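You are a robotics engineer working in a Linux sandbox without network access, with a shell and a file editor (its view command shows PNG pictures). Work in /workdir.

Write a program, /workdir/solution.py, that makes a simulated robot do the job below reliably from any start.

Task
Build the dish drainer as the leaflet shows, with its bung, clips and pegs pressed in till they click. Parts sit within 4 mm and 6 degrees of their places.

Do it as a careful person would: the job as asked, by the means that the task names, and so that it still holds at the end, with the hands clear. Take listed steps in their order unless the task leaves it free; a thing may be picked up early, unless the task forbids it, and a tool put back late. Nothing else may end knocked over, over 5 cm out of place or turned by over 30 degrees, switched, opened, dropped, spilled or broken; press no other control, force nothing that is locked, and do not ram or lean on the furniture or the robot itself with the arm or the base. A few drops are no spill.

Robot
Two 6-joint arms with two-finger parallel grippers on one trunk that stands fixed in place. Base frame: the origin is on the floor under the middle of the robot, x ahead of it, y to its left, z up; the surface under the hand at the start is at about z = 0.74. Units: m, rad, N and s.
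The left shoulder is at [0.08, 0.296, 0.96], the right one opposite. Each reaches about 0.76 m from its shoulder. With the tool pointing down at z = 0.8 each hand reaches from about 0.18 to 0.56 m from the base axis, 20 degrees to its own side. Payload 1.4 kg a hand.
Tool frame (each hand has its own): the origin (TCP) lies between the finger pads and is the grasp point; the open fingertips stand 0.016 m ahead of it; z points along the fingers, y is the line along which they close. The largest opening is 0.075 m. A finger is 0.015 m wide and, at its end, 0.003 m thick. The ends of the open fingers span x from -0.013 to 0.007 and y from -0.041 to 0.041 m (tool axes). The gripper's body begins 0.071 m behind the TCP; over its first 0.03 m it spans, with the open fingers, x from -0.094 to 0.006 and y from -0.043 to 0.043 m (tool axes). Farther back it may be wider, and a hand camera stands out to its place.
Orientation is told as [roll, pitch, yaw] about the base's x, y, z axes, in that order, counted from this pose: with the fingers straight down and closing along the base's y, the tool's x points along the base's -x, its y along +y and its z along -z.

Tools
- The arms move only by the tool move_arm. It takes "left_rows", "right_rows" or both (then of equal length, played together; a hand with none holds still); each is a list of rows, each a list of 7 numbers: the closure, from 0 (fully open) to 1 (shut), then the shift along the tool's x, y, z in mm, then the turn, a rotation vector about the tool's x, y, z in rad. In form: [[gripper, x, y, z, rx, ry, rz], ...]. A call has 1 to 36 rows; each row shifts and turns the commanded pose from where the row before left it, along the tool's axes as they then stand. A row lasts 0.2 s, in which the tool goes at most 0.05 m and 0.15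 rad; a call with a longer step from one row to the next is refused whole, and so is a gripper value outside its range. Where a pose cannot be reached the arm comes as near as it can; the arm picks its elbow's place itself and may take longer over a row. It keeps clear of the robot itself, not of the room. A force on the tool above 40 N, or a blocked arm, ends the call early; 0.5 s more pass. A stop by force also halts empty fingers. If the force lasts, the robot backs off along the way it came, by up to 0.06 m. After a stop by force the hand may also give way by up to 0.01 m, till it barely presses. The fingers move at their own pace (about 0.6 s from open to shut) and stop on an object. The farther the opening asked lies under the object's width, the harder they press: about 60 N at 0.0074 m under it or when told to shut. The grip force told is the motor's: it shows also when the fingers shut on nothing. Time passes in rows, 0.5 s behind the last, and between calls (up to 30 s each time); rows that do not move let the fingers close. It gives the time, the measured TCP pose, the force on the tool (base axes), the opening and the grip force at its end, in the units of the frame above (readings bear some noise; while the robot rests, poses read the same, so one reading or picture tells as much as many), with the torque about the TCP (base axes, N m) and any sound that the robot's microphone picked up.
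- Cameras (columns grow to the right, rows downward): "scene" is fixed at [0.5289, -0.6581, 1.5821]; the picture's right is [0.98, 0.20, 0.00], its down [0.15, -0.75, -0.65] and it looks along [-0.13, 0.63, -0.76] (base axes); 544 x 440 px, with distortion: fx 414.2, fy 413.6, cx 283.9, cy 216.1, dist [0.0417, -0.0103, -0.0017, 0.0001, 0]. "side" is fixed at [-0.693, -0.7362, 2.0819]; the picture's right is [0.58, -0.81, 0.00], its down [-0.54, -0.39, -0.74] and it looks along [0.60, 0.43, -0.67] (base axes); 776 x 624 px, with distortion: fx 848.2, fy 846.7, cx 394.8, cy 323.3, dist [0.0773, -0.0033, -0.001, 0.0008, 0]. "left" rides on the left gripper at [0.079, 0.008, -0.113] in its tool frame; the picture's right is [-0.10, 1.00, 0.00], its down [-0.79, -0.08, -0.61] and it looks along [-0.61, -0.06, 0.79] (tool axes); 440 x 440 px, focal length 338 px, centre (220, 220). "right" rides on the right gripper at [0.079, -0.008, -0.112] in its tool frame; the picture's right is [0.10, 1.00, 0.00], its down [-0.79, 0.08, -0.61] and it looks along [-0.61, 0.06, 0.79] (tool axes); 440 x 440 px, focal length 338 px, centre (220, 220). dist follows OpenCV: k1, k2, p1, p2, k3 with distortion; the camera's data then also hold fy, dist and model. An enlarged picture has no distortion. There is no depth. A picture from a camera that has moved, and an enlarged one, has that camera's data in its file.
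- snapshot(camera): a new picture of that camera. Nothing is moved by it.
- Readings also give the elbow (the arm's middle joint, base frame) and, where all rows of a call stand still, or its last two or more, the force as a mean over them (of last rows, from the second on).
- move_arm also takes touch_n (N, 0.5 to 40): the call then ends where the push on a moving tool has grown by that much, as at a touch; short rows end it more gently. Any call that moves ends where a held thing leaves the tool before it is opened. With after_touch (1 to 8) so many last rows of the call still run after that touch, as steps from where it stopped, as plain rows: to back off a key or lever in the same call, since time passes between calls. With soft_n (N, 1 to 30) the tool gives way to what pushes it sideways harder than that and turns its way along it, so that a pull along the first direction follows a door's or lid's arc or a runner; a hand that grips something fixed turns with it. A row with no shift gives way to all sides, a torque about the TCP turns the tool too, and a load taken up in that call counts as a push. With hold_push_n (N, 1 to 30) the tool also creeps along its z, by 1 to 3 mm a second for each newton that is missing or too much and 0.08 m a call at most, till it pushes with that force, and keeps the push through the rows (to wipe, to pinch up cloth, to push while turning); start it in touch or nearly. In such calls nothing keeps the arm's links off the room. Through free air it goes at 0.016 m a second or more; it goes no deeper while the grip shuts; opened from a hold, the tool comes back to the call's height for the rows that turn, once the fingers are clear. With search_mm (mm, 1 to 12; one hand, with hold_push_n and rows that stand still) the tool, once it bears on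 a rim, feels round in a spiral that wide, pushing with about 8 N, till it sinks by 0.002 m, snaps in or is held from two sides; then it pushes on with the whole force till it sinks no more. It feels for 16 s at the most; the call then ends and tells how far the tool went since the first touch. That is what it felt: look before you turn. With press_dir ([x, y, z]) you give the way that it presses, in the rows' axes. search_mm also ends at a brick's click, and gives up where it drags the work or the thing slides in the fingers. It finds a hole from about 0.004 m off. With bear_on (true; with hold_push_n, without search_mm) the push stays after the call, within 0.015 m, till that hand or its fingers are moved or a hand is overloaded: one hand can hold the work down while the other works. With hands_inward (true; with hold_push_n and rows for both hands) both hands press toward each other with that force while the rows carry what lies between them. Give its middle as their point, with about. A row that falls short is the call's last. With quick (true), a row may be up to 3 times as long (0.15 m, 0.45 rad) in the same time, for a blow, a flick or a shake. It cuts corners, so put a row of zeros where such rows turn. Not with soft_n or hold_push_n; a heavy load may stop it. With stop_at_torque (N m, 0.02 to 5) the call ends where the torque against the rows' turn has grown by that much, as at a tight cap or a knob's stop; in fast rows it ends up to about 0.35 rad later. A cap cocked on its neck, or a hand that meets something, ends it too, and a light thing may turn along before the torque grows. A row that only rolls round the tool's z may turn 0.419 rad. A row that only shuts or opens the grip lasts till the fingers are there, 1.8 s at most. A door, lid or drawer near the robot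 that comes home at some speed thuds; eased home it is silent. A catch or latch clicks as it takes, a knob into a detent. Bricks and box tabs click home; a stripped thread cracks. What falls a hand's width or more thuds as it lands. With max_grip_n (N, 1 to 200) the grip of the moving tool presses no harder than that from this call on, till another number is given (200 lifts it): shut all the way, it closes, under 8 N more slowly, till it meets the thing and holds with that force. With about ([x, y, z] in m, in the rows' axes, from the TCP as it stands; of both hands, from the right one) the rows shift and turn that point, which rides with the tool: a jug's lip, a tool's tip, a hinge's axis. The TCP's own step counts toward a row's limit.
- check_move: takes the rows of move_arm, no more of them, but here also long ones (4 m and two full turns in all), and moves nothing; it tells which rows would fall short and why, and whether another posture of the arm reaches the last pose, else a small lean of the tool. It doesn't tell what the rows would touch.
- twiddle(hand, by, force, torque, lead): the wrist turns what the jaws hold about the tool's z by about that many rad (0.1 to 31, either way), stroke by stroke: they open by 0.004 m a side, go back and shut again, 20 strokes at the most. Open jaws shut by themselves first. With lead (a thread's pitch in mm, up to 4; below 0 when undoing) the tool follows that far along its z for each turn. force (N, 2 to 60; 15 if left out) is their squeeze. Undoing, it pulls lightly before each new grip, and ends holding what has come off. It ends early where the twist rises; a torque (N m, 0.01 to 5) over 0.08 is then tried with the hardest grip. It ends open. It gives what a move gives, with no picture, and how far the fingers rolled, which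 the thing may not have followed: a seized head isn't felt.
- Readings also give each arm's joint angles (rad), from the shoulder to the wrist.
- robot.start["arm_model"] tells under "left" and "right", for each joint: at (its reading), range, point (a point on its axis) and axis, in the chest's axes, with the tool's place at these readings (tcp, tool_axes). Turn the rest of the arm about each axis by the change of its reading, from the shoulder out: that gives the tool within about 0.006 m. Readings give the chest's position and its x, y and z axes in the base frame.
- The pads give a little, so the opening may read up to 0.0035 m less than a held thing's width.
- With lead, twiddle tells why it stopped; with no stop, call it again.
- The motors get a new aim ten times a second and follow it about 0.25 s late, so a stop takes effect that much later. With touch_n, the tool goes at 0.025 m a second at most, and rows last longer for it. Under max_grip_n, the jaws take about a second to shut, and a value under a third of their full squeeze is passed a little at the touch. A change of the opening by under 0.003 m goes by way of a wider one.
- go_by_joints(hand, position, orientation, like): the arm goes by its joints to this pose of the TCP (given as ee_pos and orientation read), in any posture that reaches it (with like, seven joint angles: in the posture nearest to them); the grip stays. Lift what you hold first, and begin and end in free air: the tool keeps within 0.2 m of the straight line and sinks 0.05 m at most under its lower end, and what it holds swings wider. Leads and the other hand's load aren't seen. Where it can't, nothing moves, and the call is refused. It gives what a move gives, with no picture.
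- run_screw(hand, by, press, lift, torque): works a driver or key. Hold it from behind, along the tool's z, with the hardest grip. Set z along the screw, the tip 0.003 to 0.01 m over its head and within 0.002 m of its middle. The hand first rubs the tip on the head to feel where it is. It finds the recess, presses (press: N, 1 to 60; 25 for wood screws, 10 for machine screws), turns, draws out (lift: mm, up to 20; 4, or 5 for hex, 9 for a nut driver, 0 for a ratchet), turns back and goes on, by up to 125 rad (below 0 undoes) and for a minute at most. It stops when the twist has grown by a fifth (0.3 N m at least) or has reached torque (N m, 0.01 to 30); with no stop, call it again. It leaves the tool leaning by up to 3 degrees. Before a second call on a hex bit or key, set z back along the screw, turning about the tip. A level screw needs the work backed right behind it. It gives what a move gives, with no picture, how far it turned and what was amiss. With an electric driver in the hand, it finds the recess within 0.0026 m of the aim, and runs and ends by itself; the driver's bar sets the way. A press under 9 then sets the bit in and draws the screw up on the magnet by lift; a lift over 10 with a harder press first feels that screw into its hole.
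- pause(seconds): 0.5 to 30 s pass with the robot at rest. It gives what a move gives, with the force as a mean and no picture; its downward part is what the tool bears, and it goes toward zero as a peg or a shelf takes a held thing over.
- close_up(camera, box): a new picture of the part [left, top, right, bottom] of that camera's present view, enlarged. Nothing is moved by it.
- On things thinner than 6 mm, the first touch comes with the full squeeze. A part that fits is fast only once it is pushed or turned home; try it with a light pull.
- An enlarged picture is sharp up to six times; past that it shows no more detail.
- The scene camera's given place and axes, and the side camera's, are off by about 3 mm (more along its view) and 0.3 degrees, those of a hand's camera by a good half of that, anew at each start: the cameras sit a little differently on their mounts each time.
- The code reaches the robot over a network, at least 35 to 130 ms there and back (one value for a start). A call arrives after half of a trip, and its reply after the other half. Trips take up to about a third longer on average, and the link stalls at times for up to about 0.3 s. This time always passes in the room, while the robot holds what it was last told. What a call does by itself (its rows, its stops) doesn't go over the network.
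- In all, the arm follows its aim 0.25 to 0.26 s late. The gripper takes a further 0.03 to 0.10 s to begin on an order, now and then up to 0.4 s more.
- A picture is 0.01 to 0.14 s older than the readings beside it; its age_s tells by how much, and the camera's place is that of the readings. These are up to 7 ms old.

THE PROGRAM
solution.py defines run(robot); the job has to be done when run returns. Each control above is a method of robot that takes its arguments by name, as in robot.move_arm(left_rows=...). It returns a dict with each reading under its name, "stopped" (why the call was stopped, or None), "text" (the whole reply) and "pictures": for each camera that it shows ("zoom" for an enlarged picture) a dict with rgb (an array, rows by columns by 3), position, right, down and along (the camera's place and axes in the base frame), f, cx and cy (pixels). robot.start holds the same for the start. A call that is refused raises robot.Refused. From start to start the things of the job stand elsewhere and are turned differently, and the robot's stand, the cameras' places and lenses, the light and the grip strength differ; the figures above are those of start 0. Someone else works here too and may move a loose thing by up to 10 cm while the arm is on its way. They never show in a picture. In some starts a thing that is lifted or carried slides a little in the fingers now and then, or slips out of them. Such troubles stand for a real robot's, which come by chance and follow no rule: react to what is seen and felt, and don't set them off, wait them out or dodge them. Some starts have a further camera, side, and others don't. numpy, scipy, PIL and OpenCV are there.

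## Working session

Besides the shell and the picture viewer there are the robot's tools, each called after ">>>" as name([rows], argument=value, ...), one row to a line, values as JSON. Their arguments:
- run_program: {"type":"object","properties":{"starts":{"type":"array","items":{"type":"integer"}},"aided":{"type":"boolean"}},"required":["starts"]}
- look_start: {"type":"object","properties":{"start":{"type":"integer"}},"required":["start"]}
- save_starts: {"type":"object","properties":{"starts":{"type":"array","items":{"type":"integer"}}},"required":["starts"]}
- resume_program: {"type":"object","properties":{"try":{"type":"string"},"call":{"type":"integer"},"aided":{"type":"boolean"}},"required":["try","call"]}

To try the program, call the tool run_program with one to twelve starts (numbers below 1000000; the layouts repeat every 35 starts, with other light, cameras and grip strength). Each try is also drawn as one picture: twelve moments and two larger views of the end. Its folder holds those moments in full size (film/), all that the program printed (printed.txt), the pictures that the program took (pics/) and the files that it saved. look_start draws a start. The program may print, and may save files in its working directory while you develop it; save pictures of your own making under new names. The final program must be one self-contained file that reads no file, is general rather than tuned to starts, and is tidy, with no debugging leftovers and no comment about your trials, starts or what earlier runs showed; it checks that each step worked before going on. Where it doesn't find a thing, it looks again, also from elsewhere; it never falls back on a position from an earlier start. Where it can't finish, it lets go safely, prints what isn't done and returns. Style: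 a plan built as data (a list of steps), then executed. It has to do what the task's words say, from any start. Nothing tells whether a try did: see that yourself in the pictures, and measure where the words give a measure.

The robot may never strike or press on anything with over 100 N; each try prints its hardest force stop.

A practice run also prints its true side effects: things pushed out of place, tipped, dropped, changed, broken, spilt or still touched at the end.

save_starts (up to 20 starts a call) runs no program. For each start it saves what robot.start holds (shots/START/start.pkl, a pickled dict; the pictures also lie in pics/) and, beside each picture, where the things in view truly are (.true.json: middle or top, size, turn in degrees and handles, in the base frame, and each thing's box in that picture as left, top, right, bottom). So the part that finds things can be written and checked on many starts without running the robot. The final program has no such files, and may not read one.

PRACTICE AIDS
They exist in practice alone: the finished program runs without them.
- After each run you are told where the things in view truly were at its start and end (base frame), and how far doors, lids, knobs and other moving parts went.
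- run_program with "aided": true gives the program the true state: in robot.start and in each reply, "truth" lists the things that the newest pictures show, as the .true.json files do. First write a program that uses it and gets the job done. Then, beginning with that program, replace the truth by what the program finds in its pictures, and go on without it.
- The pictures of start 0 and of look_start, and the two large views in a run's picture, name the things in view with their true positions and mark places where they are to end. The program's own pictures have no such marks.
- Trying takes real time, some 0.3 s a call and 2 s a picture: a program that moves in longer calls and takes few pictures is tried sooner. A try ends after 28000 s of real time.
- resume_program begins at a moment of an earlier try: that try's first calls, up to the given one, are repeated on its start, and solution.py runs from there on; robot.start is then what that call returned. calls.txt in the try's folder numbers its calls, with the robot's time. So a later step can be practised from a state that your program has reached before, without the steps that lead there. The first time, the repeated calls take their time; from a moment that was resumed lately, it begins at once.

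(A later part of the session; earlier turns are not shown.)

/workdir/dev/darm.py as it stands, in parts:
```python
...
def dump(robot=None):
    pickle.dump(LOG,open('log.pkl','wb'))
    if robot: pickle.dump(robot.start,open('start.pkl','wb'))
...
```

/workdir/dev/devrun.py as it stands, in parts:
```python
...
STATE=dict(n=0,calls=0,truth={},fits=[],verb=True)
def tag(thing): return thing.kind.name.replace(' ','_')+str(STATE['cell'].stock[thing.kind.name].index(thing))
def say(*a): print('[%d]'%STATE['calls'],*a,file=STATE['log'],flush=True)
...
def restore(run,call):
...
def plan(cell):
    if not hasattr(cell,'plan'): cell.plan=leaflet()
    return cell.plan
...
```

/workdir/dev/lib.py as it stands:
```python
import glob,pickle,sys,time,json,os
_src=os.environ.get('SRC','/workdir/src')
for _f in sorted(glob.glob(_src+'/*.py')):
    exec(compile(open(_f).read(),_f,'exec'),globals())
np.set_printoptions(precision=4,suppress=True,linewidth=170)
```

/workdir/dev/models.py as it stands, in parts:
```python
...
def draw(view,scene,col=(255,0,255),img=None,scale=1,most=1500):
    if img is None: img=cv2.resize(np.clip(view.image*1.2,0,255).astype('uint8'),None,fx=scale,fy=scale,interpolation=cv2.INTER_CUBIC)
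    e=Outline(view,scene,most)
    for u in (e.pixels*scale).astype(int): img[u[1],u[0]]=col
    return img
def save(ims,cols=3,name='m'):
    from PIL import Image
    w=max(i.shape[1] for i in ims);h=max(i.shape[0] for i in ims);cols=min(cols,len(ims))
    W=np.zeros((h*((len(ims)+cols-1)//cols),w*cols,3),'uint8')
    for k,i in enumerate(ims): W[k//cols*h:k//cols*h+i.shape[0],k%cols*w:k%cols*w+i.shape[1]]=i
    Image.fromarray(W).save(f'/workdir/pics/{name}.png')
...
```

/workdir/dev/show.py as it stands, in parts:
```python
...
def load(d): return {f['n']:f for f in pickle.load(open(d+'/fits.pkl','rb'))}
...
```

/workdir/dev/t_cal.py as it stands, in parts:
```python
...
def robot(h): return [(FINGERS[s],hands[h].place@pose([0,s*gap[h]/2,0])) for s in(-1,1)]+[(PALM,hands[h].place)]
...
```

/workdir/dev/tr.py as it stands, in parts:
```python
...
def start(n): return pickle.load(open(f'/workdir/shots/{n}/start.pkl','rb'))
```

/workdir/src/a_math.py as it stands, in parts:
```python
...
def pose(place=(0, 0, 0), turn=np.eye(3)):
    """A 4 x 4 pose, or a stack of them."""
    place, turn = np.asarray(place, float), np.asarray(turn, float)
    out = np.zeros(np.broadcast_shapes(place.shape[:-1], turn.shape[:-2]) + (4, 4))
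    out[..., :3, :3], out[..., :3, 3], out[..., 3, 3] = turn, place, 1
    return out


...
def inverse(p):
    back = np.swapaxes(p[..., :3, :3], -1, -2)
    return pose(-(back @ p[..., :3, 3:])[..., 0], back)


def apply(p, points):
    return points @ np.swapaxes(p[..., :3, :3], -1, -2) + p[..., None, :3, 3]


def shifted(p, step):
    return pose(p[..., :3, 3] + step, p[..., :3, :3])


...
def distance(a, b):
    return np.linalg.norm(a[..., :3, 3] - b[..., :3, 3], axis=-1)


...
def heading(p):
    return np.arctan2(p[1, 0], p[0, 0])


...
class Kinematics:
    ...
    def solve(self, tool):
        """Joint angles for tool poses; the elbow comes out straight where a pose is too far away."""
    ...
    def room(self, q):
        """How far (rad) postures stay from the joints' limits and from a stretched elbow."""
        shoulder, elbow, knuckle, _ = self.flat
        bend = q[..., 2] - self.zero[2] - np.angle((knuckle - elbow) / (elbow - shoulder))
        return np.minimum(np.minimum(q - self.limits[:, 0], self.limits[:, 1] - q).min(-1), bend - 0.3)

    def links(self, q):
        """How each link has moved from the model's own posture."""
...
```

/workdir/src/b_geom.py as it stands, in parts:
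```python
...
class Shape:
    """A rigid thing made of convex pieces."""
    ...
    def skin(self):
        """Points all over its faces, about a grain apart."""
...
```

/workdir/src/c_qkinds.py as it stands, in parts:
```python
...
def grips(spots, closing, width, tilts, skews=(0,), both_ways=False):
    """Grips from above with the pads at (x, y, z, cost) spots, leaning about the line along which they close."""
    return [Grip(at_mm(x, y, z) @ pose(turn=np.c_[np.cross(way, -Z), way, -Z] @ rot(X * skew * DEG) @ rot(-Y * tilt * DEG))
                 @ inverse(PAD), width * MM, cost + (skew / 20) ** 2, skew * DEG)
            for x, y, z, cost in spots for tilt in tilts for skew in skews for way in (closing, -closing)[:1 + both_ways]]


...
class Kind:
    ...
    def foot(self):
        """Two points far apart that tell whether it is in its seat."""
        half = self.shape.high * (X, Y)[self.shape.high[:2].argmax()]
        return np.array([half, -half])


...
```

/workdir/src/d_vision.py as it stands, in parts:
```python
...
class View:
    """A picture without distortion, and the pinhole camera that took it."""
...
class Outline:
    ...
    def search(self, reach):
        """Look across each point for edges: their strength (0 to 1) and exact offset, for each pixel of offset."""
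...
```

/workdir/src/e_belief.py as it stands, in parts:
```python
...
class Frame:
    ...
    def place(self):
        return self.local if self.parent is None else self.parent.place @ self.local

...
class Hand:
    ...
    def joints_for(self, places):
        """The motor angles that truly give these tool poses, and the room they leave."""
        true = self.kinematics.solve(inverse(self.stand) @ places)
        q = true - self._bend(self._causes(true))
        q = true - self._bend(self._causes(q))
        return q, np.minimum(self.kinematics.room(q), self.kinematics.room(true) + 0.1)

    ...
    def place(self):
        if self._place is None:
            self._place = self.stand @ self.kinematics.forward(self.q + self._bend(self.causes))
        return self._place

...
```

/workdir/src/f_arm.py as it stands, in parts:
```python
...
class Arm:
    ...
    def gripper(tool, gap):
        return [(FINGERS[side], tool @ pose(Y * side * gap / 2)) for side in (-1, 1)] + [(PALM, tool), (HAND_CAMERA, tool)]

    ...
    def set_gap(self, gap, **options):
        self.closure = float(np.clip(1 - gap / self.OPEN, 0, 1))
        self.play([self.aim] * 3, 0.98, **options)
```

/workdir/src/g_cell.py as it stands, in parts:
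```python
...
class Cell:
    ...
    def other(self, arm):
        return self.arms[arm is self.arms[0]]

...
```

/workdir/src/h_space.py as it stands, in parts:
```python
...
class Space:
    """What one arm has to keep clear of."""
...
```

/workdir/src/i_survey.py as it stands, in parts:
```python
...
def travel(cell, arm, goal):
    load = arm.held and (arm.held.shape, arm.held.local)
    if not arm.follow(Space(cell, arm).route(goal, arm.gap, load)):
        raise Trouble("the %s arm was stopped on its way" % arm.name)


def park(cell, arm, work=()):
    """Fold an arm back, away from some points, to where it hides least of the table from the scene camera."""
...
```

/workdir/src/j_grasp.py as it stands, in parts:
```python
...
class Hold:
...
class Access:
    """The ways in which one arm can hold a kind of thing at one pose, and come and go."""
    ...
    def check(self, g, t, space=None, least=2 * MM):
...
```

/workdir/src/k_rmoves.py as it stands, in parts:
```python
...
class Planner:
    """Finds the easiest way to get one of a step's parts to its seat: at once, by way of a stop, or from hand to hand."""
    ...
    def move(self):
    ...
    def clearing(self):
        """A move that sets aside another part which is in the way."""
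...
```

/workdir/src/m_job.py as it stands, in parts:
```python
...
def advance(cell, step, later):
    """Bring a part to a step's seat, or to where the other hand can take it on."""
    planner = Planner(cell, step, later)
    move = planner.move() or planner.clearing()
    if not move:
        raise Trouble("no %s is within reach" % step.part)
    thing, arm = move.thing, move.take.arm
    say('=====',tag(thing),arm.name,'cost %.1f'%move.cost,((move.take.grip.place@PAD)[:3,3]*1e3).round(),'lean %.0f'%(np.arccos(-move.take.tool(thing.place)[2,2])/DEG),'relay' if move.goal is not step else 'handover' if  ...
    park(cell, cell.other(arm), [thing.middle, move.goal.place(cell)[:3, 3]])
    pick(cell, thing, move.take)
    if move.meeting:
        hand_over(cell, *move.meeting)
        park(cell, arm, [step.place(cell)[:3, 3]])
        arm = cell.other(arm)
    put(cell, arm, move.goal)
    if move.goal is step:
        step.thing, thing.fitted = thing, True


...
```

```bash
cd /workdir; cat > solution.py <<'E'
import sys; sys.path.insert(0,'/workdir/dev')
from devrun import *
@wrap
def run(cell):
    arm=cell.arms[1]; K=arm.kinematics; rng=np.random.default_rng(0); out=[]
    park(cell,cell.arms[0])
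    arm.set_gap(0.03)
    travel(cell,arm,K.solve(pose([0.36,-0.2,0.95],FINGERS_DOWN)))
    while len(out)<260:
        lean=rng.uniform(0,45)*DEG; az=rng.uniform(0,2*np.pi)
        R=rot(np.array([np.cos(az),np.sin(az),0])*lean)@rot(Z*rng.uniform(-2.6,2.6))@FINGERS_DOWN
        y=rng.uniform(-.35,.1); z=rng.choice([.75,.76,.78,.81,.85])
        P=np.array([pose([x,y,z],R) for x in 0.33-np.arange(35)*0.006])
        q=K.solve(P); room=K.room(q)
        if room[:26].min()<0.08: continue
        rows=[[0.6,*(d[:3]/MM),*d[3:]] for d in map(difference,[arm.aim,*P],P)]
        try: r=cell.robot('check_move',right_rows=np.round(rows,7).tolist())
        except Trouble as e: say(e); continue
        out.append((P,room,r['text']))
        if len(out)<5: say(r['text'])
    pickle.dump(out,open('probe.pkl','wb'))
E
```

```text
(no output)
```

>>> run_program(starts=[0])

```text
start 0: the program ran to its end; ended at 30 s after 263 calls; force stops 0; side effects: none; picture: runs/027_start0/film.png
truly, at the start (base frame, m): rack side middle [0.535, -0.256, 0.808], turned -94.0 degrees; rack side middle [0.53, -0.321, 0.808], turned -94.0 degrees; rack rod middle [0.28, 0.392, 0.761], turned -81.0 degrees; rack rod middle [0.319, 0.398, 0.761], turned -81.0 degrees; rack rod middle [0.359, 0.404, 0.761], turned -81.0 degrees; rack rod middle [0.397, 0.41, 0.761], turned -81.0 degrees; rack rod middle [0.438, 0.416, 0.761], turned -81.0 degrees; rack rod middle [0.566, 0.386, 0.746], turned -91.0 degrees; rack rod middle [0.517, 0.428, 0.761], turned -81.0 degrees; cutlery pot middle [0.343, -0.243, 0.79], turned -28.0 degrees; pot divider middle [0.366, -0.37, 0.798], turned -94.0 degrees; drain bung middle [0.3, -0.131, 0.752], turned -123.0 degrees; long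 clip middle [0.249, 0.167, 0.749], turned 33.0 degrees; handle clip middle [0.328, 0.103, 0.765], turned 0.0 degrees; long clip middle [0.246, 0.001, 0.749], turned -12.0 degrees; handle clip middle [0.311, 0.016, 0.765], turned -3.0 degrees
truly, at the end (base frame, m): rack side middle [0.535, -0.256, 0.808], turned -94.0 degrees; rack side middle [0.53, -0.321, 0.808], turned -94.0 degrees; rack rod middle [0.28, 0.392, 0.761], turned -81.0 degrees; rack rod middle [0.319, 0.398, 0.761], turned -81.0 degrees; rack rod middle [0.359, 0.404, 0.761], turned -81.0 degrees; rack rod middle [0.397, 0.41, 0.761], turned -81.0 degrees; rack rod middle [0.438, 0.416, 0.761], turned -81.0 degrees; rack rod middle [0.566, 0.386, 0.746], turned -91.0 degrees; rack rod middle [0.517, 0.428, 0.761], turned -81.0 degrees; cutlery pot middle [0.343, -0.243, 0.79], turned -28.0 degrees; pot divider middle [0.366, -0.37, 0.798], turned -94.0 degrees; drain bung middle [0.3, -0.131, 0.752], turned -123.0 degrees; long clip middle [0.249, 0.167, 0.749], turned 33.0 degrees; handle clip middle [0.328, 0.103, 0.765], turned 0.0 degrees; long clip middle [0.246, 0.001, 0.749], turned -12.0 degrees; handle clip middle [0.311, 0.016, 0.765], turned -3.0 degrees
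```

```bash
cd /workdir; cut -c1-900 runs/027_start0/log.txt | head -20
```

```text
[4] right hand would fall short: row 23, 24, 25, 26, 27, 28, 29, 30, 31, 32, 33, 34, 35 (row 23: the arm would meet the robot's body; short by 0.008 m and 0.0 rad; no clear posture reaches the last pose from here)
[5] right hand would fall short: row 25, 26, 27, 28, 29, 30, 31, 32, 33, 34, 35 (row 25: the arm would meet the robot's body; short by 0.006 m and 0.0 rad; no clear posture reaches the last pose from here)
[6] right hand would fall short: row 18, 19, 20, 21, 22, 23, 24, 25, 26, 27, 28, 29, 30, 31, 32, 33, 34, 35 (row 18: the arm would meet the robot's body; short by 0.004 m and 0.0 rad; no clear posture reaches the last pose from here)
[7] right hand would fall short: row 13, 14, 15, 16, 17, 18, 19, 20, 21, 22, 23, 24, 25, 26, 27, 28, 29, 30, 31, 32, 33, 34, 35 (row 13: the arm would meet the robot's body; short by 0.007 m and 0.0 rad; no clear posture reaches the last pose from here)
[263] CHECKPOINT end
[263] real time 139 cpu 2
```

```bash
cd /workdir; cat > dev/t_self.py <<'E'
from devrun import *
STATE['log']=sys.stdout
cell=restore('027_start0',263); arm=cell.arms[1]; K=arm.kinematics
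out=pickle.load(open('/workdir/runs/027_start0/probe.pkl','rb'))
from collections import Counter
print(Counter(re.sub(r'[\d.,]+ ?','',t)[:140] for _,_,t in out))
box_=Shape([TRUNK.solids[0]],4); pts=box_.skin
rows=[]
for P,room,t in out:
    m=re.search(r"\(row (\d+): the arm would meet the robot's body; short by ([\d.]+) m and ([\d.]+)",t)
    if not m or int(m[1])<2: continue
    tool=shifted(P[int(m[1])-1],X*float(m[2])); q=K.solve(tool); links=K.links(q)
    body=Arm.gripper(tool,0.03)+[(s,links[i]) for i,s in arm.limbs]
    g=[]
    for s,p in body:
        sk=apply(p,s.skin); lo,hi=box_.low,box_.high
        d=np.linalg.norm(np.maximum(np.maximum(lo-sk,sk-hi),0),axis=1)
        g.append((d.min(),s.skin[d.argmin()],sk[d.argmin()]))
    d=np.array([x[0] for x in g]); d[4]=9; i=d.argmin()
    rows.append((i,d[i],g[i][1],g[i][2],tool,d,float(m[3])))
pickle.dump(rows,open('/tmp/self.pkl','wb'))
for i in range(7):
    R=sorted([r for r in rows if r[0]==i],key=lambda r:r[1])
    if R: print('piece',i,len(R),(np.percentile([r[1] for r in R],[0,10,25,50,75,90,100])*1e3).round(1))
    for r in R[::max(1,len(R)//12)]: print('   %.1f'%(r[1]*1e3),(r[2]*1e3).round(),(r[3]*1e3).round(),r[6])
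E
cd dev; python t_self.py
```

```text
Counter({"right hand would fall short: row (row : the arm would meet the robot's body; short by m and rad; no clear posture reaches the last pose from": 260})
piece 0 72 [ 0.   0.   0.   0.   0.   0.  66.9]
   0.0 [ 6. -6. -4.] [167. -11. 813.] 0.0
   0.0 [  7. -20. -42.] [166.  50. 857.] 0.0
   0.0 [  3. -22. -47.] [ 167. -103.  858.] 0.0
   0.0 [ 6. -4.  6.] [ 168. -226.  817.] 0.0
   0.0 [ 6. -5.  2.] [ 168. -143.  855.] 0.0
   0.0 [  5. -24. -68.] [167. -83. 828.] 0.0
   0.0 [ 6. -4.  8.] [168.  28. 806.] 0.0
   0.0 [  5. -24. -68.] [166. -87. 834.] 0.0
   0.0 [  5. -24. -68.] [ 168. -175.  816.] 0.0
   0.0 [ 6. -6. -4.] [ 165. -167.  857.] 0.0
   0.0 [  7. -20. -42.] [ 167. -357.  798.] 0.0
   0.0 [ 3. -5. -2.] [ 168. -214.  853.] 0.0
piece 1 138 [ 0.   0.   0.   0.   0.   0.  32.1]
   0.0 [-31.  24. -53.] [167. -44. 858.] 0.0
   0.0 [  6.   7. -11.] [ 164. -218.  858.] 0.0
   0.0 [  5.  24. -68.] [ 166. -265.  814.] 0.0
   0.0 [-97.  20. -60.] [ 166. -100.  855.] 0.0
   0.0 [ 6.  2. -4.] [168.  37. 855.] 0.0
   0.0 [-97.  24. -67.] [164. -61. 818.] 0.0
   0.0 [  6.   1. -11.] [166.  34. 857.] 0.0
   0.0 [  1.  22. -68.] [ 168. -110.  820.] 0.0
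   0.0 [-11.  24. -68.] [168.  98. 827.] 0.0
   0.0 [  7.  18. -68.] [167.  30. 849.] 0.0
   0.0 [-97.  24. -67.] [167. -49. 817.] 0.0
   0.0 [-97.  24. -67.] [165.   4. 836.] 0.0
   0.0 [  7.  24. -58.] [167. -56. 827.] 0.0
piece 2 18 [0.  0.  0.  0.  0.  4.6 5.8]
   0.0 [-94. -43. -85.] [ 165. -400.  849.] 0.0
   0.0 [-83.  43. -85.] [ 163. -191.  798.] 0.0
   0.0 [  6. -43. -85.] [ 165. -234.  805.] 0.0
   0.0 [ -47.   28. -106.] [164. 120. 857.] 0.0
   0.0 [ -71.    7. -169.] [167. -35. 857.] 0.0
   0.0 [ -32.   26. -132.] [167.  37. 854.] 0.0
   0.0 [-83.  43. -85.] [164. -44. 797.] 0.0
   0.0 [ -54.   26. -148.] [ 166. -145.  857.] 0.0
   0.0 [-83.  43. -85.] [ 164. -118.  798.] 0.0
   0.0 [-73.  43. -85.] [ 168. -128.  798.] 0.0
   0.0 [  6. -43. -85.] [ 164. -330.  830.] 0.0
   0.0 [-94.  43. -85.] [162. 112. 833.] 0.0
   0.0 [-94.  43. -68.] [ 165. -183.  848.] 0.0
   0.0 [-94.  43. -85.] [165. -12. 805.] 0.0
   0.0 [ -44.   29. -153.] [ 167. -109.  854.] 0.0
   4.1 [  6.  43. -68.] [ 172. -192.  829.] 0.0
   5.7 [  6. -43. -85.] [ 174. -338.  839.] 0.0
   5.8 [  6.  43. -68.] [ 174. -273.  852.] 0.0
piece 3 32 [ 0.   0.   0.   0.   0.   0.6 44.2]
   0.0 [ 101.  -21. -107.] [ 157. -243.  857.] 0.0
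   0.0 [ 101.    4. -119.] [ 164. -117.  853.] 0.0
   0.0 [  97.  -16. -136.] [ 164. -176.  841.] 0.0
   0.0 [ 101.   -5. -136.] [ 163. -168.  858.] 0.0
   0.0 [  99.  -21. -122.] [165.  54. 847.] 0.0
   0.0 [  88.  -16. -136.] [166.  15. 825.] 0.0
   0.0 [  80.  -21. -111.] [167. -44. 858.] 0.0
   0.0 [  91.   21. -117.] [168. -21. 857.] 0.0
   0.0 [  92.    8. -136.] [ 156. -282.  858.] 0.0
   0.0 [  91.   21. -117.] [ 167. -192.  857.] 0.0
   0.0 [ 101.  -21. -117.] [ 167. -243.  856.] 0.0
   0.0 [  97.  -16. -136.] [167.  73. 839.] 0.0
   0.0 [  91.  -21. -117.] [165. -43. 857.] 0.0
   0.0 [ 101.    4. -119.] [ 162. -293.  853.] 0.0
   0.7 [  80.  -16. -136.] [169. -52. 799.] 0.0
   36.4 [ 101.  -21. -107.] [ 112. -269.  894.] 0.0
```

```bash
cd /workdir; cat > dev/t_self.py <<'E'
from devrun import *
STATE['log']=sys.stdout
cell=restore('027_start0',263); arm=cell.arms[1]; K=arm.kinematics
out=pickle.load(open('/workdir/runs/027_start0/probe.pkl','rb'))
rows=[]
for P,room,t in out:
    m=re.search(r"\(row (\d+): the arm would meet the robot's body; short by ([\d.]+) m and ([\d.]+)",t)
    if not m or int(m[1])<2: print(t[-150:]); continue
    tool=shifted(P[int(m[1])-1],X*float(m[2])); q=K.solve(tool); links=K.links(q)
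    body=Arm.gripper(tool,0.03)+[(s,links[i]) for i,s in arm.limbs]
    g=[]
    for s,p in body:
        sk=apply(p,s.skin); d=np.where((sk[:,2]>.795)&(sk[:,2]<.858)&(abs(sk[:,1])<.445),sk[:,0],9)
        g.append((d.min(),s.skin[d.argmin()],sk[d.argmin()]))
    d=np.array([x[0] for x in g]); d[4]=9; i=d.argmin()
    rows.append((i,d[i],g[i][1],g[i][2],tool,d,float(m[2]),q))
pickle.dump(rows,open('/tmp/self.pkl','wb'))
for i in range(7):
    R=sorted([r for r in rows if r[0]==i],key=lambda r:r[1])
    if R: print('piece',i,len(R),(np.percentile([r[1] for r in R],[0,10,25,50,75,90,100])*1e3).round(1))
    for r in R[::max(1,len(R)//9)]+R[-2:]: print('   %.1f'%(r[1]*1e3),(r[2]*1e3).round(),(r[3]*1e3).round(),r[6])
E
cd dev; python t_self.py
```

```text
piece 0 50 [163.1 163.5 164.2 164.7 165.3 166.2 239.9]
   163.1 [  7. -24. -50.] [163.  14. 796.] 0.009
   163.5 [  6. -11. -20.] [164. -67. 857.] 0.004
   164.1 [  7. -24. -58.] [ 164. -237.  858.] 0.007
   164.3 [  7. -21. -45.] [ 164. -271.  855.] 0.008
   164.5 [ 6. -3. 16.] [ 165. -177.  834.] 0.008
   164.7 [ 6. -3. 16.] [165.  63. 797.] 0.009
   165.0 [ 6. -6. -4.] [ 165. -167.  857.] 0.004
   165.3 [  3. -22. -47.] [ 165. -313.  857.] 0.005
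   165.6 [ 6. -3. 16.] [ 166. -140.  842.] 0.008
   166.2 [ 6. -3. 16.] [ 166. -231.  809.] 0.008
   223.8 [  6. -12. -22.] [ 224. -318.  858.] 0.005
   239.9 [  6.  -9. -15.] [ 240. -318.  857.] 0.008
piece 1 101 [158.6 162.1 163.6 164.5 165.8 166.4 229.6]
   158.6 [-97.  24. -50.] [ 159. -102.  849.] 0.004
   162.4 [-28.   7.  -9.] [162.  -8. 858.] 0.006
   163.5 [-28.   7.  -9.] [ 163. -226.  858.] 0.007
   163.8 [ 6.  3. 16.] [ 164. -231.  833.] 0.007
   164.2 [ 6.  6. -8.] [ 164. -244.  858.] 0.005
   164.6 [  6.  11. -18.] [165. -61. 797.] 0.006
   165.2 [-15.   4.   6.] [165.  45. 857.] 0.003
   165.8 [-7.  3. 16.] [ 166. -241.  805.] 0.004
   166.1 [ 6.  6. -4.] [166.  69. 855.] 0.005
   200.3 [  7.  20. -42.] [ 200. -208.  854.] 0.007
   200.3 [  7.  20. -42.] [ 200. -208.  854.] 0.007
   229.6 [  6.  11. -20.] [ 230. -275.  856.] 0.007
piece 2 62 [156.3 160.4 161.3 162.9 163.9 165.4 175.7]
   156.3 [  6.  43. -85.] [156. -72. 837.] 0.009
   160.4 [-94.  43. -85.] [ 160. -118.  824.] 0.007
   161.2 [  6.  43. -68.] [ 161. -343.  829.] 0.005
   161.5 [  6.  43. -68.] [ 162. -157.  800.] 0.007
   162.2 [  6. -43. -68.] [ 162. -273.  851.] 0.008
   162.9 [  6.  43. -68.] [163.  11. 850.] 0.004
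   163.0 [-94.  43. -68.] [163. 103. 848.] 0.007
   163.4 [ -44.   29. -106.] [163. 118. 857.] 0.005
   164.0 [-83.  43. -85.] [164. -44. 797.] 0.005
   165.0 [-94.  43. -85.] [165. -12. 805.] 0.006
   173.8 [  6.  43. -68.] [ 174. -273.  852.] 0.005
   173.8 [  6.  43. -68.] [ 174. -273.  852.] 0.005
   175.7 [  6.  43. -85.] [ 176. -166.  847.] 0.006
piece 3 42 [ 85.7 142.8 149.4 156.7 159.9 162.8 168.7]
   85.7 [ 101.   21. -117.] [ 86. -71. 854.] 0.004
   142.7 [ 101.   21. -107.] [ 143. -282.  840.] 0.008
   146.5 [ 101.   21. -126.] [ 147. -150.  849.] 0.003
   150.9 [ 101.   21. -107.] [ 151. -334.  850.] 0.007
   155.7 [ 101.   -4. -111.] [ 156. -256.  858.] 0.005
   156.4 [ 101.   21. -117.] [ 156. -103.  850.] 0.005
   157.6 [ 101.  -21. -107.] [158. -26. 853.] 0.005
   158.6 [ 101.  -21. -136.] [ 159. -153.  814.] 0.005
   160.4 [ 101.   21. -107.] [160. -65. 858.] 0.003
   161.4 [ 101.  -21. -122.] [ 161. -189.  854.] 0.005
   163.7 [ 101.   21. -107.] [ 164. -340.  847.] 0.008
   163.7 [ 101.   21. -107.] [ 164. -340.  847.] 0.008
   168.7 [  80.  -16. -136.] [169. -52. 799.] 0.007
piece 6 5 [140.1 141.7 144.1 144.2 146.1 155.2 161.3]
   140.1 [ 328. -384. 1126.] [ 140. -102.  855.] 0.008
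   144.1 [ 328. -395. 1115.] [ 144. -142.  857.] 0.003
   144.2 [ 327. -384. 1136.] [144. -41. 857.] 0.005
   146.1 [ 296. -397. 1126.] [146.  14. 855.] 0.003
   161.3 [ 328. -395. 1115.] [161. -76. 853.] 0.008
   146.1 [ 296. -397. 1126.] [146.  14. 855.] 0.003
   161.3 [ 328. -395. 1115.] [161. -76. 853.] 0.008
```

```bash
cd /workdir; sed -i 's/y=rng.uniform(-.35,.1); z=rng.choice(\[.75,.76,.78,.81,.85\])/y=rng.uniform(-.40,-.2); z=rng.choice([.76,.78,.8,.83,.86,.9])/; s/rng.uniform(-2.6,2.6)/rng.uniform(-1.2,1.2)/; s/<260/<200/; s/room\[:26\]/room[:22]/' solution.py; cat > dev/t_self2.py <<'E'
from devrun import *
STATE['log']=sys.stdout
cell=restore('027_start0',263); arm=cell.arms[1]; K=arm.kinematics
out=sum((pickle.load(open(f,'rb')) for f in glob.glob('/workdir/runs/02[78]_start0/probe.pkl')),[])
print(K.points)
rows=[]
for P,room,t in out:
    m=re.search(r"\(row (\d+): the arm would meet the robot's body; short by ([\d.]+) m and ([\d.]+)",t)
    if not m or int(m[1])<2: continue
    tool=shifted(P[int(m[1])-1],X*float(m[2])); q=K.solve(tool); links=K.links(q)
    body=Arm.gripper(tool,0.03)
    sk=np.vstack([apply(p,s.skin) for s,p in body]); own=apply(inverse(tool),sk)
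    d=np.where((sk[:,2]>.795)&(sk[:,2]<.858)&(abs(sk[:,1])<.445),sk[:,0],9).min()
    r=np.where(sk[:,2]>.858,np.linalg.norm(sk[:,:2]-K.base[:2],axis=1),9); i=r.argmin()
    up=arm.limbs[0][1].distance(apply(inverse(links[1]),sk),.1).min()
    if d>.170 or r[i]<.06: rows.append((d>.17,r[i],'%.0f r %.0f up %.0f'%(d*1e3,r[i]*1e3,up*1e3),((sk[i]-K.base)*1e3).round(),(own[i]*1e3).round(),(q/DEG).round()))
for r in sorted(rows,key=lambda r:r[:2])[::int(sys.argv[1])]: print(*r[2:])
E
```

```text
(no output)
```

>>> run_program(starts=[0])

```text
start 0: the program ran to its end; ended at 25 s after 203 calls; force stops 0; side effects: none; picture: runs/028_start0/film.png
truly, at the start (base frame, m): rack side middle [0.535, -0.256, 0.808], turned -94.0 degrees; rack side middle [0.53, -0.321, 0.808], turned -94.0 degrees; rack rod middle [0.28, 0.392, 0.761], turned -81.0 degrees; rack rod middle [0.319, 0.398, 0.761], turned -81.0 degrees; rack rod middle [0.359, 0.404, 0.761], turned -81.0 degrees; rack rod middle [0.397, 0.41, 0.761], turned -81.0 degrees; rack rod middle [0.438, 0.416, 0.761], turned -81.0 degrees; rack rod middle [0.566, 0.386, 0.746], turned -91.0 degrees; rack rod middle [0.517, 0.428, 0.761], turned -81.0 degrees; cutlery pot middle [0.343, -0.243, 0.79], turned -28.0 degrees; pot divider middle [0.366, -0.37, 0.798], turned -94.0 degrees; drain bung middle [0.3, -0.131, 0.752], turned -123.0 degrees; long clip middle [0.249, 0.167, 0.749], turned 33.0 degrees; handle clip middle [0.328, 0.103, 0.765], turned 0.0 degrees; long clip middle [0.246, 0.001, 0.749], turned -12.0 degrees; handle clip middle [0.311, 0.016, 0.765], turned -3.0 degrees
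truly, at the end (base frame, m): rack side middle [0.535, -0.256, 0.808], turned -94.0 degrees; rack side middle [0.53, -0.321, 0.808], turned -94.0 degrees; rack rod middle [0.28, 0.392, 0.761], turned -81.0 degrees; rack rod middle [0.319, 0.398, 0.761], turned -81.0 degrees; rack rod middle [0.359, 0.404, 0.761], turned -81.0 degrees; rack rod middle [0.397, 0.41, 0.761], turned -81.0 degrees; rack rod middle [0.438, 0.416, 0.761], turned -81.0 degrees; rack rod middle [0.566, 0.386, 0.746], turned -91.0 degrees; rack rod middle [0.517, 0.428, 0.761], turned -81.0 degrees; cutlery pot middle [0.343, -0.243, 0.79], turned -28.0 degrees; pot divider middle [0.366, -0.37, 0.798], turned -94.0 degrees; drain bung middle [0.3, -0.131, 0.752], turned -123.0 degrees; long clip middle [0.249, 0.167, 0.749], turned 33.0 degrees; handle clip middle [0.328, 0.103, 0.765], turned 0.0 degrees; long clip middle [0.246, 0.001, 0.749], turned -12.0 degrees; handle clip middle [0.311, 0.016, 0.765], turned -3.0 degrees
```

```bash
cd /workdir/dev; python t_self2.py 3
```

```text
[[ 0.06   -0.3001  0.919 ]
 [ 0.078  -0.3087  0.9599]
 [ 0.1001 -0.3193  1.2228]
 [ 0.3276 -0.4283  1.223 ]
 [ 0.3638 -0.4457  1.1493]
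 [ 0.3282 -0.4291  1.1137]]
161 r 35 up 14 [ 35.  -0. -48.] [ 101.   21. -107.] [ 23.  27. 150.  21. 120.  -1.]
164 r 40 up -6 [ 33.  22. -20.] [ 101.   21. -107.] [ 20.   8. 151.  28.  89.  -5.]
167 r 43 up -5 [ 40.  15. -15.] [ 101.   21. -107.] [ 21.  15. 148.  31. 103.  -3.]
165 r 46 up -9 [ 42. -18.  55.] [ 101.   21. -107.] [ 12. -10. 143.  53.  82. -22.]
165 r 48 up -7 [ 35. -33.  25.] [ 101.   21. -136.] [ -6.   5. 152.  30. 108. -17.]
169 r 49 up 12 [ 18. -45.  -6.] [  72.   21. -136.] [ -9. -39. 170.  20. 105. -28.]
166 r 52 up 1 [50. 14. -6.] [ 101.  -21. -107.] [-16.   2. 149.  34.  98.  22.]
163 r 55 up 30 [ 51.  21. -55.] [ 101.   21. -107.] [ 31.  17. 150.  17.  89. -12.]
164 r 59 up 12 [ 53. -26.  -6.] [ 101.  -21. -107.] [-27.  23. 142.  37.  78.   3.]
9000 r 29 up -16 [ 22. -19.  80.] [ 101.   21. -107.] [  8. -24. 141.  61.  78. -22.]
174 r 35 up 3 [ 27. -22. -34.] [ 101.   21. -107.] [ -4.   1. 157.  23.  84. -19.]
9000 r 37 up -6 [ 36.  -8. 125.] [ 101.  -21. -136.] [-50. -16. 139.  63.  79.  15.]
206 r 40 up -7 [39. -8.  6.] [ 101.   21. -136.] [-21.   2. 152.  28.  45. -16.]
230 r 41 up -8 [41. -1.  8.] [ 101.   21. -136.] [ 19. -24. 157.  24. 109. -10.]
9000 r 42 up -7 [ 39.  16. 109.] [ 101.  -21. -107.] [-11.  -9. 136.  69.  98.  21.]
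9000 r 43 up -10 [ 42.   5. 103.] [ 101.   21. -107.] [  9.  -8. 135.  66.  75. -15.]
185 r 45 up -1 [ 38.  24. -21.] [ 101.  -21. -117.] [-13. -42. 162.  33. 114.  31.]
198 r 45 up 15 [ 37. -26. -19.] [ 101.   21. -136.] [-14.   0. 157.  15.  95. -14.]
9000 r 46 up -16 [ 38. -26.  54.] [ 101.   21. -136.] [-14. -30. 147.  41.  68. -20.]
182 r 48 up -3 [ 35. -32.   6.] [ 101.   21. -136.] [-49.  -6. 153.  25.  56. -14.]
188 r 51 up 8 [ 13. -49. -31.] [ 101.   21. -107.] [-27. -27. 161.  29.  72. -32.]
200 r 52 up 18 [ 42.  30. -42.] [ 101.  -21. -107.] [ 21.   5. 153.  21. 106.  20.]
9000 r 53 up 1 [ 51. -15. 113.] [ 101.   -5. -136.] [-15. -15. 135.  57.  88.   1.]
201 r 54 up -8 [47. 27. 18.] [ 101.   21. -136.] [ 31.   0. 149.  31. 121.  -1.]
180 r 55 up 5 [22. 51. 38.] [  72.  -21. -136.] [-22. -44. 166.  37.  62.  33.]
170 r 57 up -3 [44. 36. 43.] [ 101.  -21. -107.] [ 15.   7. 139.  59. 123.  35.]
172 r 58 up 34 [ 40.  43. -52.] [ 101.  -21. -107.] [ -2.   8. 157.  16.  94.  27.]
175 r 59 up -0 [49. 33. 65.] [ 101.  -21. -107.] [  8.  -2. 139.  53.  80.  14.]
204 r 60 up 7 [52. 29. 29.] [  72.  -21. -136.] [-27. -42. 162.  32.  81.  33.]
233 r 61 up -3 [52. 31. 29.] [ 101.   11. -136.] [ 36.  -3. 146.  34. 131.   3.]
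9000 r 64 up 0 [ 56. -31.  65.] [  1.  43. -85.] [ -8. -37. 147.  68.  87. -69.]
9000 r 66 up -1 [57. 33. 54.] [-14. -43. -75.] [ 11. -35. 148.  68.  84.  70.]
9000 r 67 up -9 [ 31.  60. 124.] [ 101.    4. -110.] [ 58.  10. 133.  75. 104.   6.]
9000 r 68 up 3 [ 59. -35.  54.] [  6.  43. -68.] [-32. -25. 143.  72.  70. -72.]
```

```bash
cd /workdir; cat dev/ed.py dev/t_plan.py dev/pp.sh; cat > dev/t_now.py <<'E'
"""t_now.py RUN call [arm seat|src|rough n]: plan the next step at a checkpoint"""
from devrun import *
STATE['log']=sys.stdout
cell=restore(sys.argv[1],int(sys.argv[2])); cell.room[0]=(TRUNK,np.eye(4)); PL=plan(cell); i=[s.thing is None for s in PL].index(True); step=PL[i]; kind=KINDS[step.part]
for t in cell.stock[step.part]:
    if not t.fitted: print(tag(t),t.known,(t.middle*1e3).round(),round(heading(t.place)/DEG))
def desc(m): return 'none' if not m else '%s %s cost %.1f %s w%.0f z %s %s'%(tag(m.thing),m.take.arm.name,m.cost,((m.take.grip.place@PAD)[:3,3]*1e3).round(),m.take.grip.width*1e3,m.take.tool(m.thing.place)[:3,2].round(2),'relay %s'%m.goal.place(cell)[:3,3] if m.goal is not step else 'handover' if m.meeting else '')
if len(sys.argv)<4:
    t0=time.time(); p=Planner(cell,step,PL[i+1:]); print(desc(p.move() or p.clearing()),'%.1fs'%(time.time()-t0)); sys.exit()
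arm=cell.arms[int(sys.argv[3])]; what=sys.argv[4]; sp=Space(cell,arm,[cell.other(arm)])
for t in [t for t in cell.stock[step.part] if not t.fitted and t.known][:1 if what=='seat' else 9]:
  A=Access(sp,kind,step.place(cell),seat=True) if what=='seat' else Access(sp,kind,t.place,kind.rough if what=='rough' else None)
  print(tag(t),'finite',np.isfinite(A.costs).sum())
  rows=[]
  for g,t in zip(*np.nonzero(np.isfinite(A.costs))):
    grip=A.grips[g]; tool=A.tools[g,t]; h=Hold(arm,grip,kind.twins[t],False); q,room=arm.hand.joints_for(np.array([h.tool(A.place,b) for b in (0,.012,.028,.045)])); body=arm.body(q,grip.width+.011)
    gaps=[round(sp.gaps(s,p,.02,(1.5+5.5*abs(tool[2,1]))*MM*(i<2)).min()*1e3) for i,(s,p) in enumerate(body) if i!=4]
    rows.append((-min(gaps),'%s w%.0f sk%.0f z %s x %s cost %.1f room %.2f %s %s'%(((grip.place@PAD)[:3,3]*1e3).round(),grip.width*1e3,grip.skew/DEG,tool[:3,2].round(2),tool[:3,0].round(1),A.costs[g,t],room.min(),gaps,bool(A.check(g,t)))))
  for r in sorted(rows)[:int(sys.argv[5])]: print(r[1])
E
cd dev; python t_now.py 026_start1 539;  for a in 0 1; do python t_now.py 026_start1 539 $a rough 4; done;  python t_now.py 026_start6 334; for a in 0 1; do python t_now.py 026_start6 334 $a rough 4; done
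```

```text
def rep(f,*pairs):
    f='/workdir/'+f; s=open(f).read()
    for a,b in zip(pairs[::2],pairs[1::2]):
        assert s.count(a)==1,(f,s.count(a),a)
        s=s.replace(a,b)
    open(f,'w').write(s)
def between(f,a,b,new):
    f='/workdir/'+f; s=open(f).read(); i=s.index(a); j=s.index(b,i+1) if b else len(s)
    open(f,'w').write(s[:i]+new+s[j:])
from devrun import *
STATE['log']=sys.stdout
lim=float(os.environ.get('LIM',8)); only=os.environ.get('ONLY','').split(',')
def hs(h,p): return '%s %s lean %.0f roll %.0f op %.0f'%(h.arm.name[0],((h.grip.place@PAD)[:3,3]*1e3).round().astype(int),np.arccos(-h.tool(p)[2,2])/DEG,np.arcsin(h.tool(p)[2,1])/DEG,h.opening*1e3)
for n in sys.argv[1:]:
    run='000_off%02d'%int(n); cell=restore(run,0); PL=leaflet(); T0=time.time(); out=[]; relays=0
    for i,step in enumerate(PL):
        k=0
        while not step.thing:
            k+=1; t0=time.time(); skip=only!=[''] and step.part not in only
            pl=not skip and Planner(cell,step,PL[i+1:]); m=(pl.move() or pl.clearing()) if k<5 and not skip else None
            if not m:
                t=[t for t in cell.stock[step.part] if not t.fitted][0]; goal=step; t.known=True
                if not skip: out.append('   %d %s NONE %s'%(i,step.part,t.middle.round(2)))
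            else:
                t,goal=m.thing,m.goal; relays+=goal is not step or bool(m.meeting)
                if m.cost>lim or time.time()-t0>12: out.append(' '.join(map(str,['  ',i,tag(t),t.middle[:2].round(2),'%.1f'%m.cost,hs(m.take,t.place),'' if goal is step else 'via %s'%goal.place(cell)[:2,3].round(2),*([m.meeting[0][:2,3]]+[hs(h,m.meeting[0]) for h in m.meeting[1:]] if m.meeting else []),'skew %.0f'%(m.take.grip.skew/DEG),'%.0fs'%(time.time()-t0)])))
            t.reset(cell.table,inverse(cell.table.place)@goal.place(cell),spread(1,1))
            if goal is step: t.fitted=True; step.thing=t
    print(n,cell.tray.place[:2,3].round(2),'relays',relays,'%.0fs'%(time.time()-T0),*['\n'+o for o in out],flush=True)
#!/bin/bash
cd /workdir/dev; export OMP_NUM_THREADS=1 OPENBLAS_NUM_THREADS=1
printf '%s\n' "$@" | xargs -P2 -n1 python t_plan.py 2>&1
handle_clip1 True [178.  69. 764.] 123
none 0.7s
handle_clip1 True [178.  69. 764.] 123
handle_clip1 finite 65
[ 0.  0. 43.] w10 sk36 z [-0.49 -0.32 -0.81] x [-0.5  0.8  0. ] cost 1.4 room 0.70 [4, 5, 16, 20, 20, 20] False
[ 0.  0. 43.] w10 sk27 z [-0.28 -0.39 -0.88] x [-0.6  0.8 -0.2] cost 0.9 room 0.70 [3, 4, 6, 5, 20, 20] False
[ 0.  0. 43.] w10 sk27 z [-0.38 -0.25 -0.89] x [-0.5  0.8  0. ] cost 0.8 room 0.76 [3, 5, 14, 20, 20, 20] False
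[ 0.  0. 43.] w10 sk27 z [-0.49 -0.07 -0.87] x [-0.5  0.9  0.2] cost 0.9 room 0.52 [3, 5, 17, 20, 20, 20] False
handle_clip1 True [178.  69. 764.] 123
handle_clip1 finite 82
[ 0.  0. 43.] w10 sk-27 z [-0.64  0.35 -0.68] x [ 0.2 -0.8 -0.6] cost 1.3 room 0.43 [5, 3, 19, 20, 20, 20] False
[ 0.  0. 43.] w10 sk-27 z [-0.66  0.48 -0.57] x [ 0.1 -0.7 -0.7] cost 1.4 room 0.57 [5, 3, 20, 20, 20, 20] False
[ 0.  0. 43.] w10 sk-27 z [-0.66  0.6  -0.45] x [-0.1 -0.6 -0.8] cost 1.7 room 0.42 [5, 3, 20, 8, 20, 20] False
[ 0.  0. 43.] w10 sk-36 z [-0.7   0.14 -0.7 ] x [ 0.2 -0.9 -0.4] cost 7.1 room -0.04 [5, 3, 20, 18, 20, 20] False
long_clip0 True [183. -97. 749.] 69
none 12.9s
long_clip0 True [183. -97. 749.] 69
long_clip0 finite 107
[ 0.  0. 14.] w15 sk36 z [-0.64 -0.12 -0.76] x [ 0.2  0.9 -0.3] cost 2.7 room 0.02 [6, 6, 17, 20, 20, 20] False
[ 0.  0. 14.] w15 sk27 z [-0.52 -0.16 -0.84] x [ 0.2  0.9 -0.3] cost 1.1 room 0.35 [1, 5, 5, 20, 20, 20] False
[ 0.  0. 14.] w15 sk36 z [-0.65 -0.44 -0.62] x [-0.1  0.9 -0.5] cost 1.7 room 0.60 [2, 2, 7, 1, 20, 20] False
[ 0.  0. 14.] w15 sk27 z [-0.56 -0.47 -0.68] x [ 0.   0.8 -0.6] cost 1.2 room 0.71 [4, 3, 8, -1, 20, 20] False
long_clip0 True [183. -97. 749.] 69
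long_clip0 finite 96
[ 0.  0. 14.] w15 sk-18 z [-0.29  0.11 -0.95] x [-0.4 -0.9  0. ] cost 0.4 room 0.81 [0, 1, 1, 13, 20, 20] False
[ 0.  0. 14.] w15 sk-36 z [-0.55  0.21 -0.81] x [-0.4 -0.9  0. ] cost 1.4 room 0.60 [-2, 6, 16, 20, 20, 20] False
[ 0.  0. 14.] w15 sk-27 z [-0.42  0.16 -0.89] x [-0.4 -0.9  0. ] cost 0.9 room 0.72 [-3, 5, 8, 16, 20, 20] False
[ 0.  0. 14.] w15 sk-36 z [-0.39  0.52 -0.76] x [-0.5 -0.8 -0.3] cost 1.5 room 0.66 [6, 6, 11, -3, 20, 20] False
```

```bash
cd /workdir/dev; cat > t_err.py <<'E'
from devrun import *
STATE['log']=sys.stdout
for d in sorted(glob.glob('/workdir/runs/%s_*'%sys.argv[1])):
    n=int(d.split('start')[1]); cks=sorted(glob.glob(d+'/ck*.pkl'))
    js=glob.glob('/workdir/shots/%d/**/*.true.json'%n,recursive=True)
    T={}
    for j in js:
        J=json.load(open(j)); J=J['things'] if isinstance(J,dict) else J
        for t in J: T[tuple(t['centre'])]=t['name']
    out=[]
    for ck in (cks[0],cks[-1]):
        cell=restore(os.path.basename(d),int(ck[-8:-4])); e=[]
        for name in ('long clip','handle clip','bung'):
            for t in cell.stock[name]:
                if t.known and not t.fitted:
                    c=min((np.array(c) for c in T if name in T[c]),key=lambda c:np.linalg.norm(c-t.middle)); e.append(((t.middle-c)*1e3)[:2].round().astype(int).tolist())
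        out.append(e)
    print(n,(cell.tray.place[:3,3]*1e3).round(1),'feet',[((a.hand.foot.place[:3,3]-a.kinematics.base)*1e3).round().astype(int).tolist() for a in cell.arms],*out)
E
python t_err.py 026
```

```text
1 [405.3  86.1 740.5] feet [[3, 1, -1], [-16, 0, 4]] [[-4, 1], [-4, 1], [-4, 1], [-4, 3], [-5, 1]] [[-5, 3]]
17 [405.1 -63.9 740.5] feet [[-3, 1, 3], [-3, 0, 1]] [[-5, 2], [-5, 2], [-5, 2], [-4, 1]] [[-5, 2], [-5, 2], [-5, 1], [-71, -18]]
18 [499.6 139.8 740.1] feet [[5, 7, 1], [6, 2, -2]] [[-13, 3], [-12, 2], [-13, 3], [-12, 3], [-12, 2]] []
2 [458.3  84.7 740.2] feet [[4, -2, 2], [2, 1, 2]] [[-5, 1], [-4, -2], [-5, 1], [-5, 1], [-6, 0]] []
22 [557.3  35.7 740.6] feet [[5, 8, 2], [10, -2, -1]] [[-4, 1], [-3, 1], [-3, 0], [-3, 1], [-3, 0]] []
3 [556.8  35.4 741.1] feet [[3, 4, -3], [-5, -1, 3]] [[-4, 0], [-3, 1], [-3, 0], [-3, 0], [-4, 3]] [[-3, 0], [-2, 0], [-3, -1], [-3, -1]]
6 [403.8  35.8 740.7] feet [[-6, 0, 4], [-4, 4, 2]] [[-8, 2], [-6, 0], [-8, 2], [-8, 2], [-7, 1]] [[-8, 2], [-7, 2], [-7, 2]]
8 [555.3 -12.1 740.5] feet [[-10, 3, 5], [-21, 1, 4]] [[-6, 2], [-6, 2], [-5, 3], [-5, 2], [-5, 1]] [[-5, 3], [-5, 3], [-4, 4], [-5, 4]]
```

```bash
cd /workdir/dev; cat > t_trunk.py <<'E'
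from devrun import *
from models import draw,save
STATE['log']=sys.stdout
BEAM=Shape([box((float(sys.argv[1]), 165), (-445, 445), (float(sys.argv[2]), float(sys.argv[3])), "black")])
ims=[]
for n,call in ((18,955),(8,319)):
    cell=restore('026_start%d'%n,call); S=pickle.load(open('/workdir/shots/%d/start.pkl'%n,'rb'))
    cam=cell.cameras[0]; v=View.of(S['pictures']['scene']); 
    P=pose([{18:-.012,8:-.005}[n],.002,0])
    img=cv2.resize((255*(v.image/255)**.5).astype('uint8'),None,fx=2.5,fy=2.5,interpolation=cv2.INTER_CUBIC)
    draw(v,[(BEAM,inverse(cam.place)@P)],img=img,scale=2.5,most=300); ims.append(img[:900,:760])
save(ims,2)
E
python t_trunk.py -70 795 858
```

```text
(no output)
```

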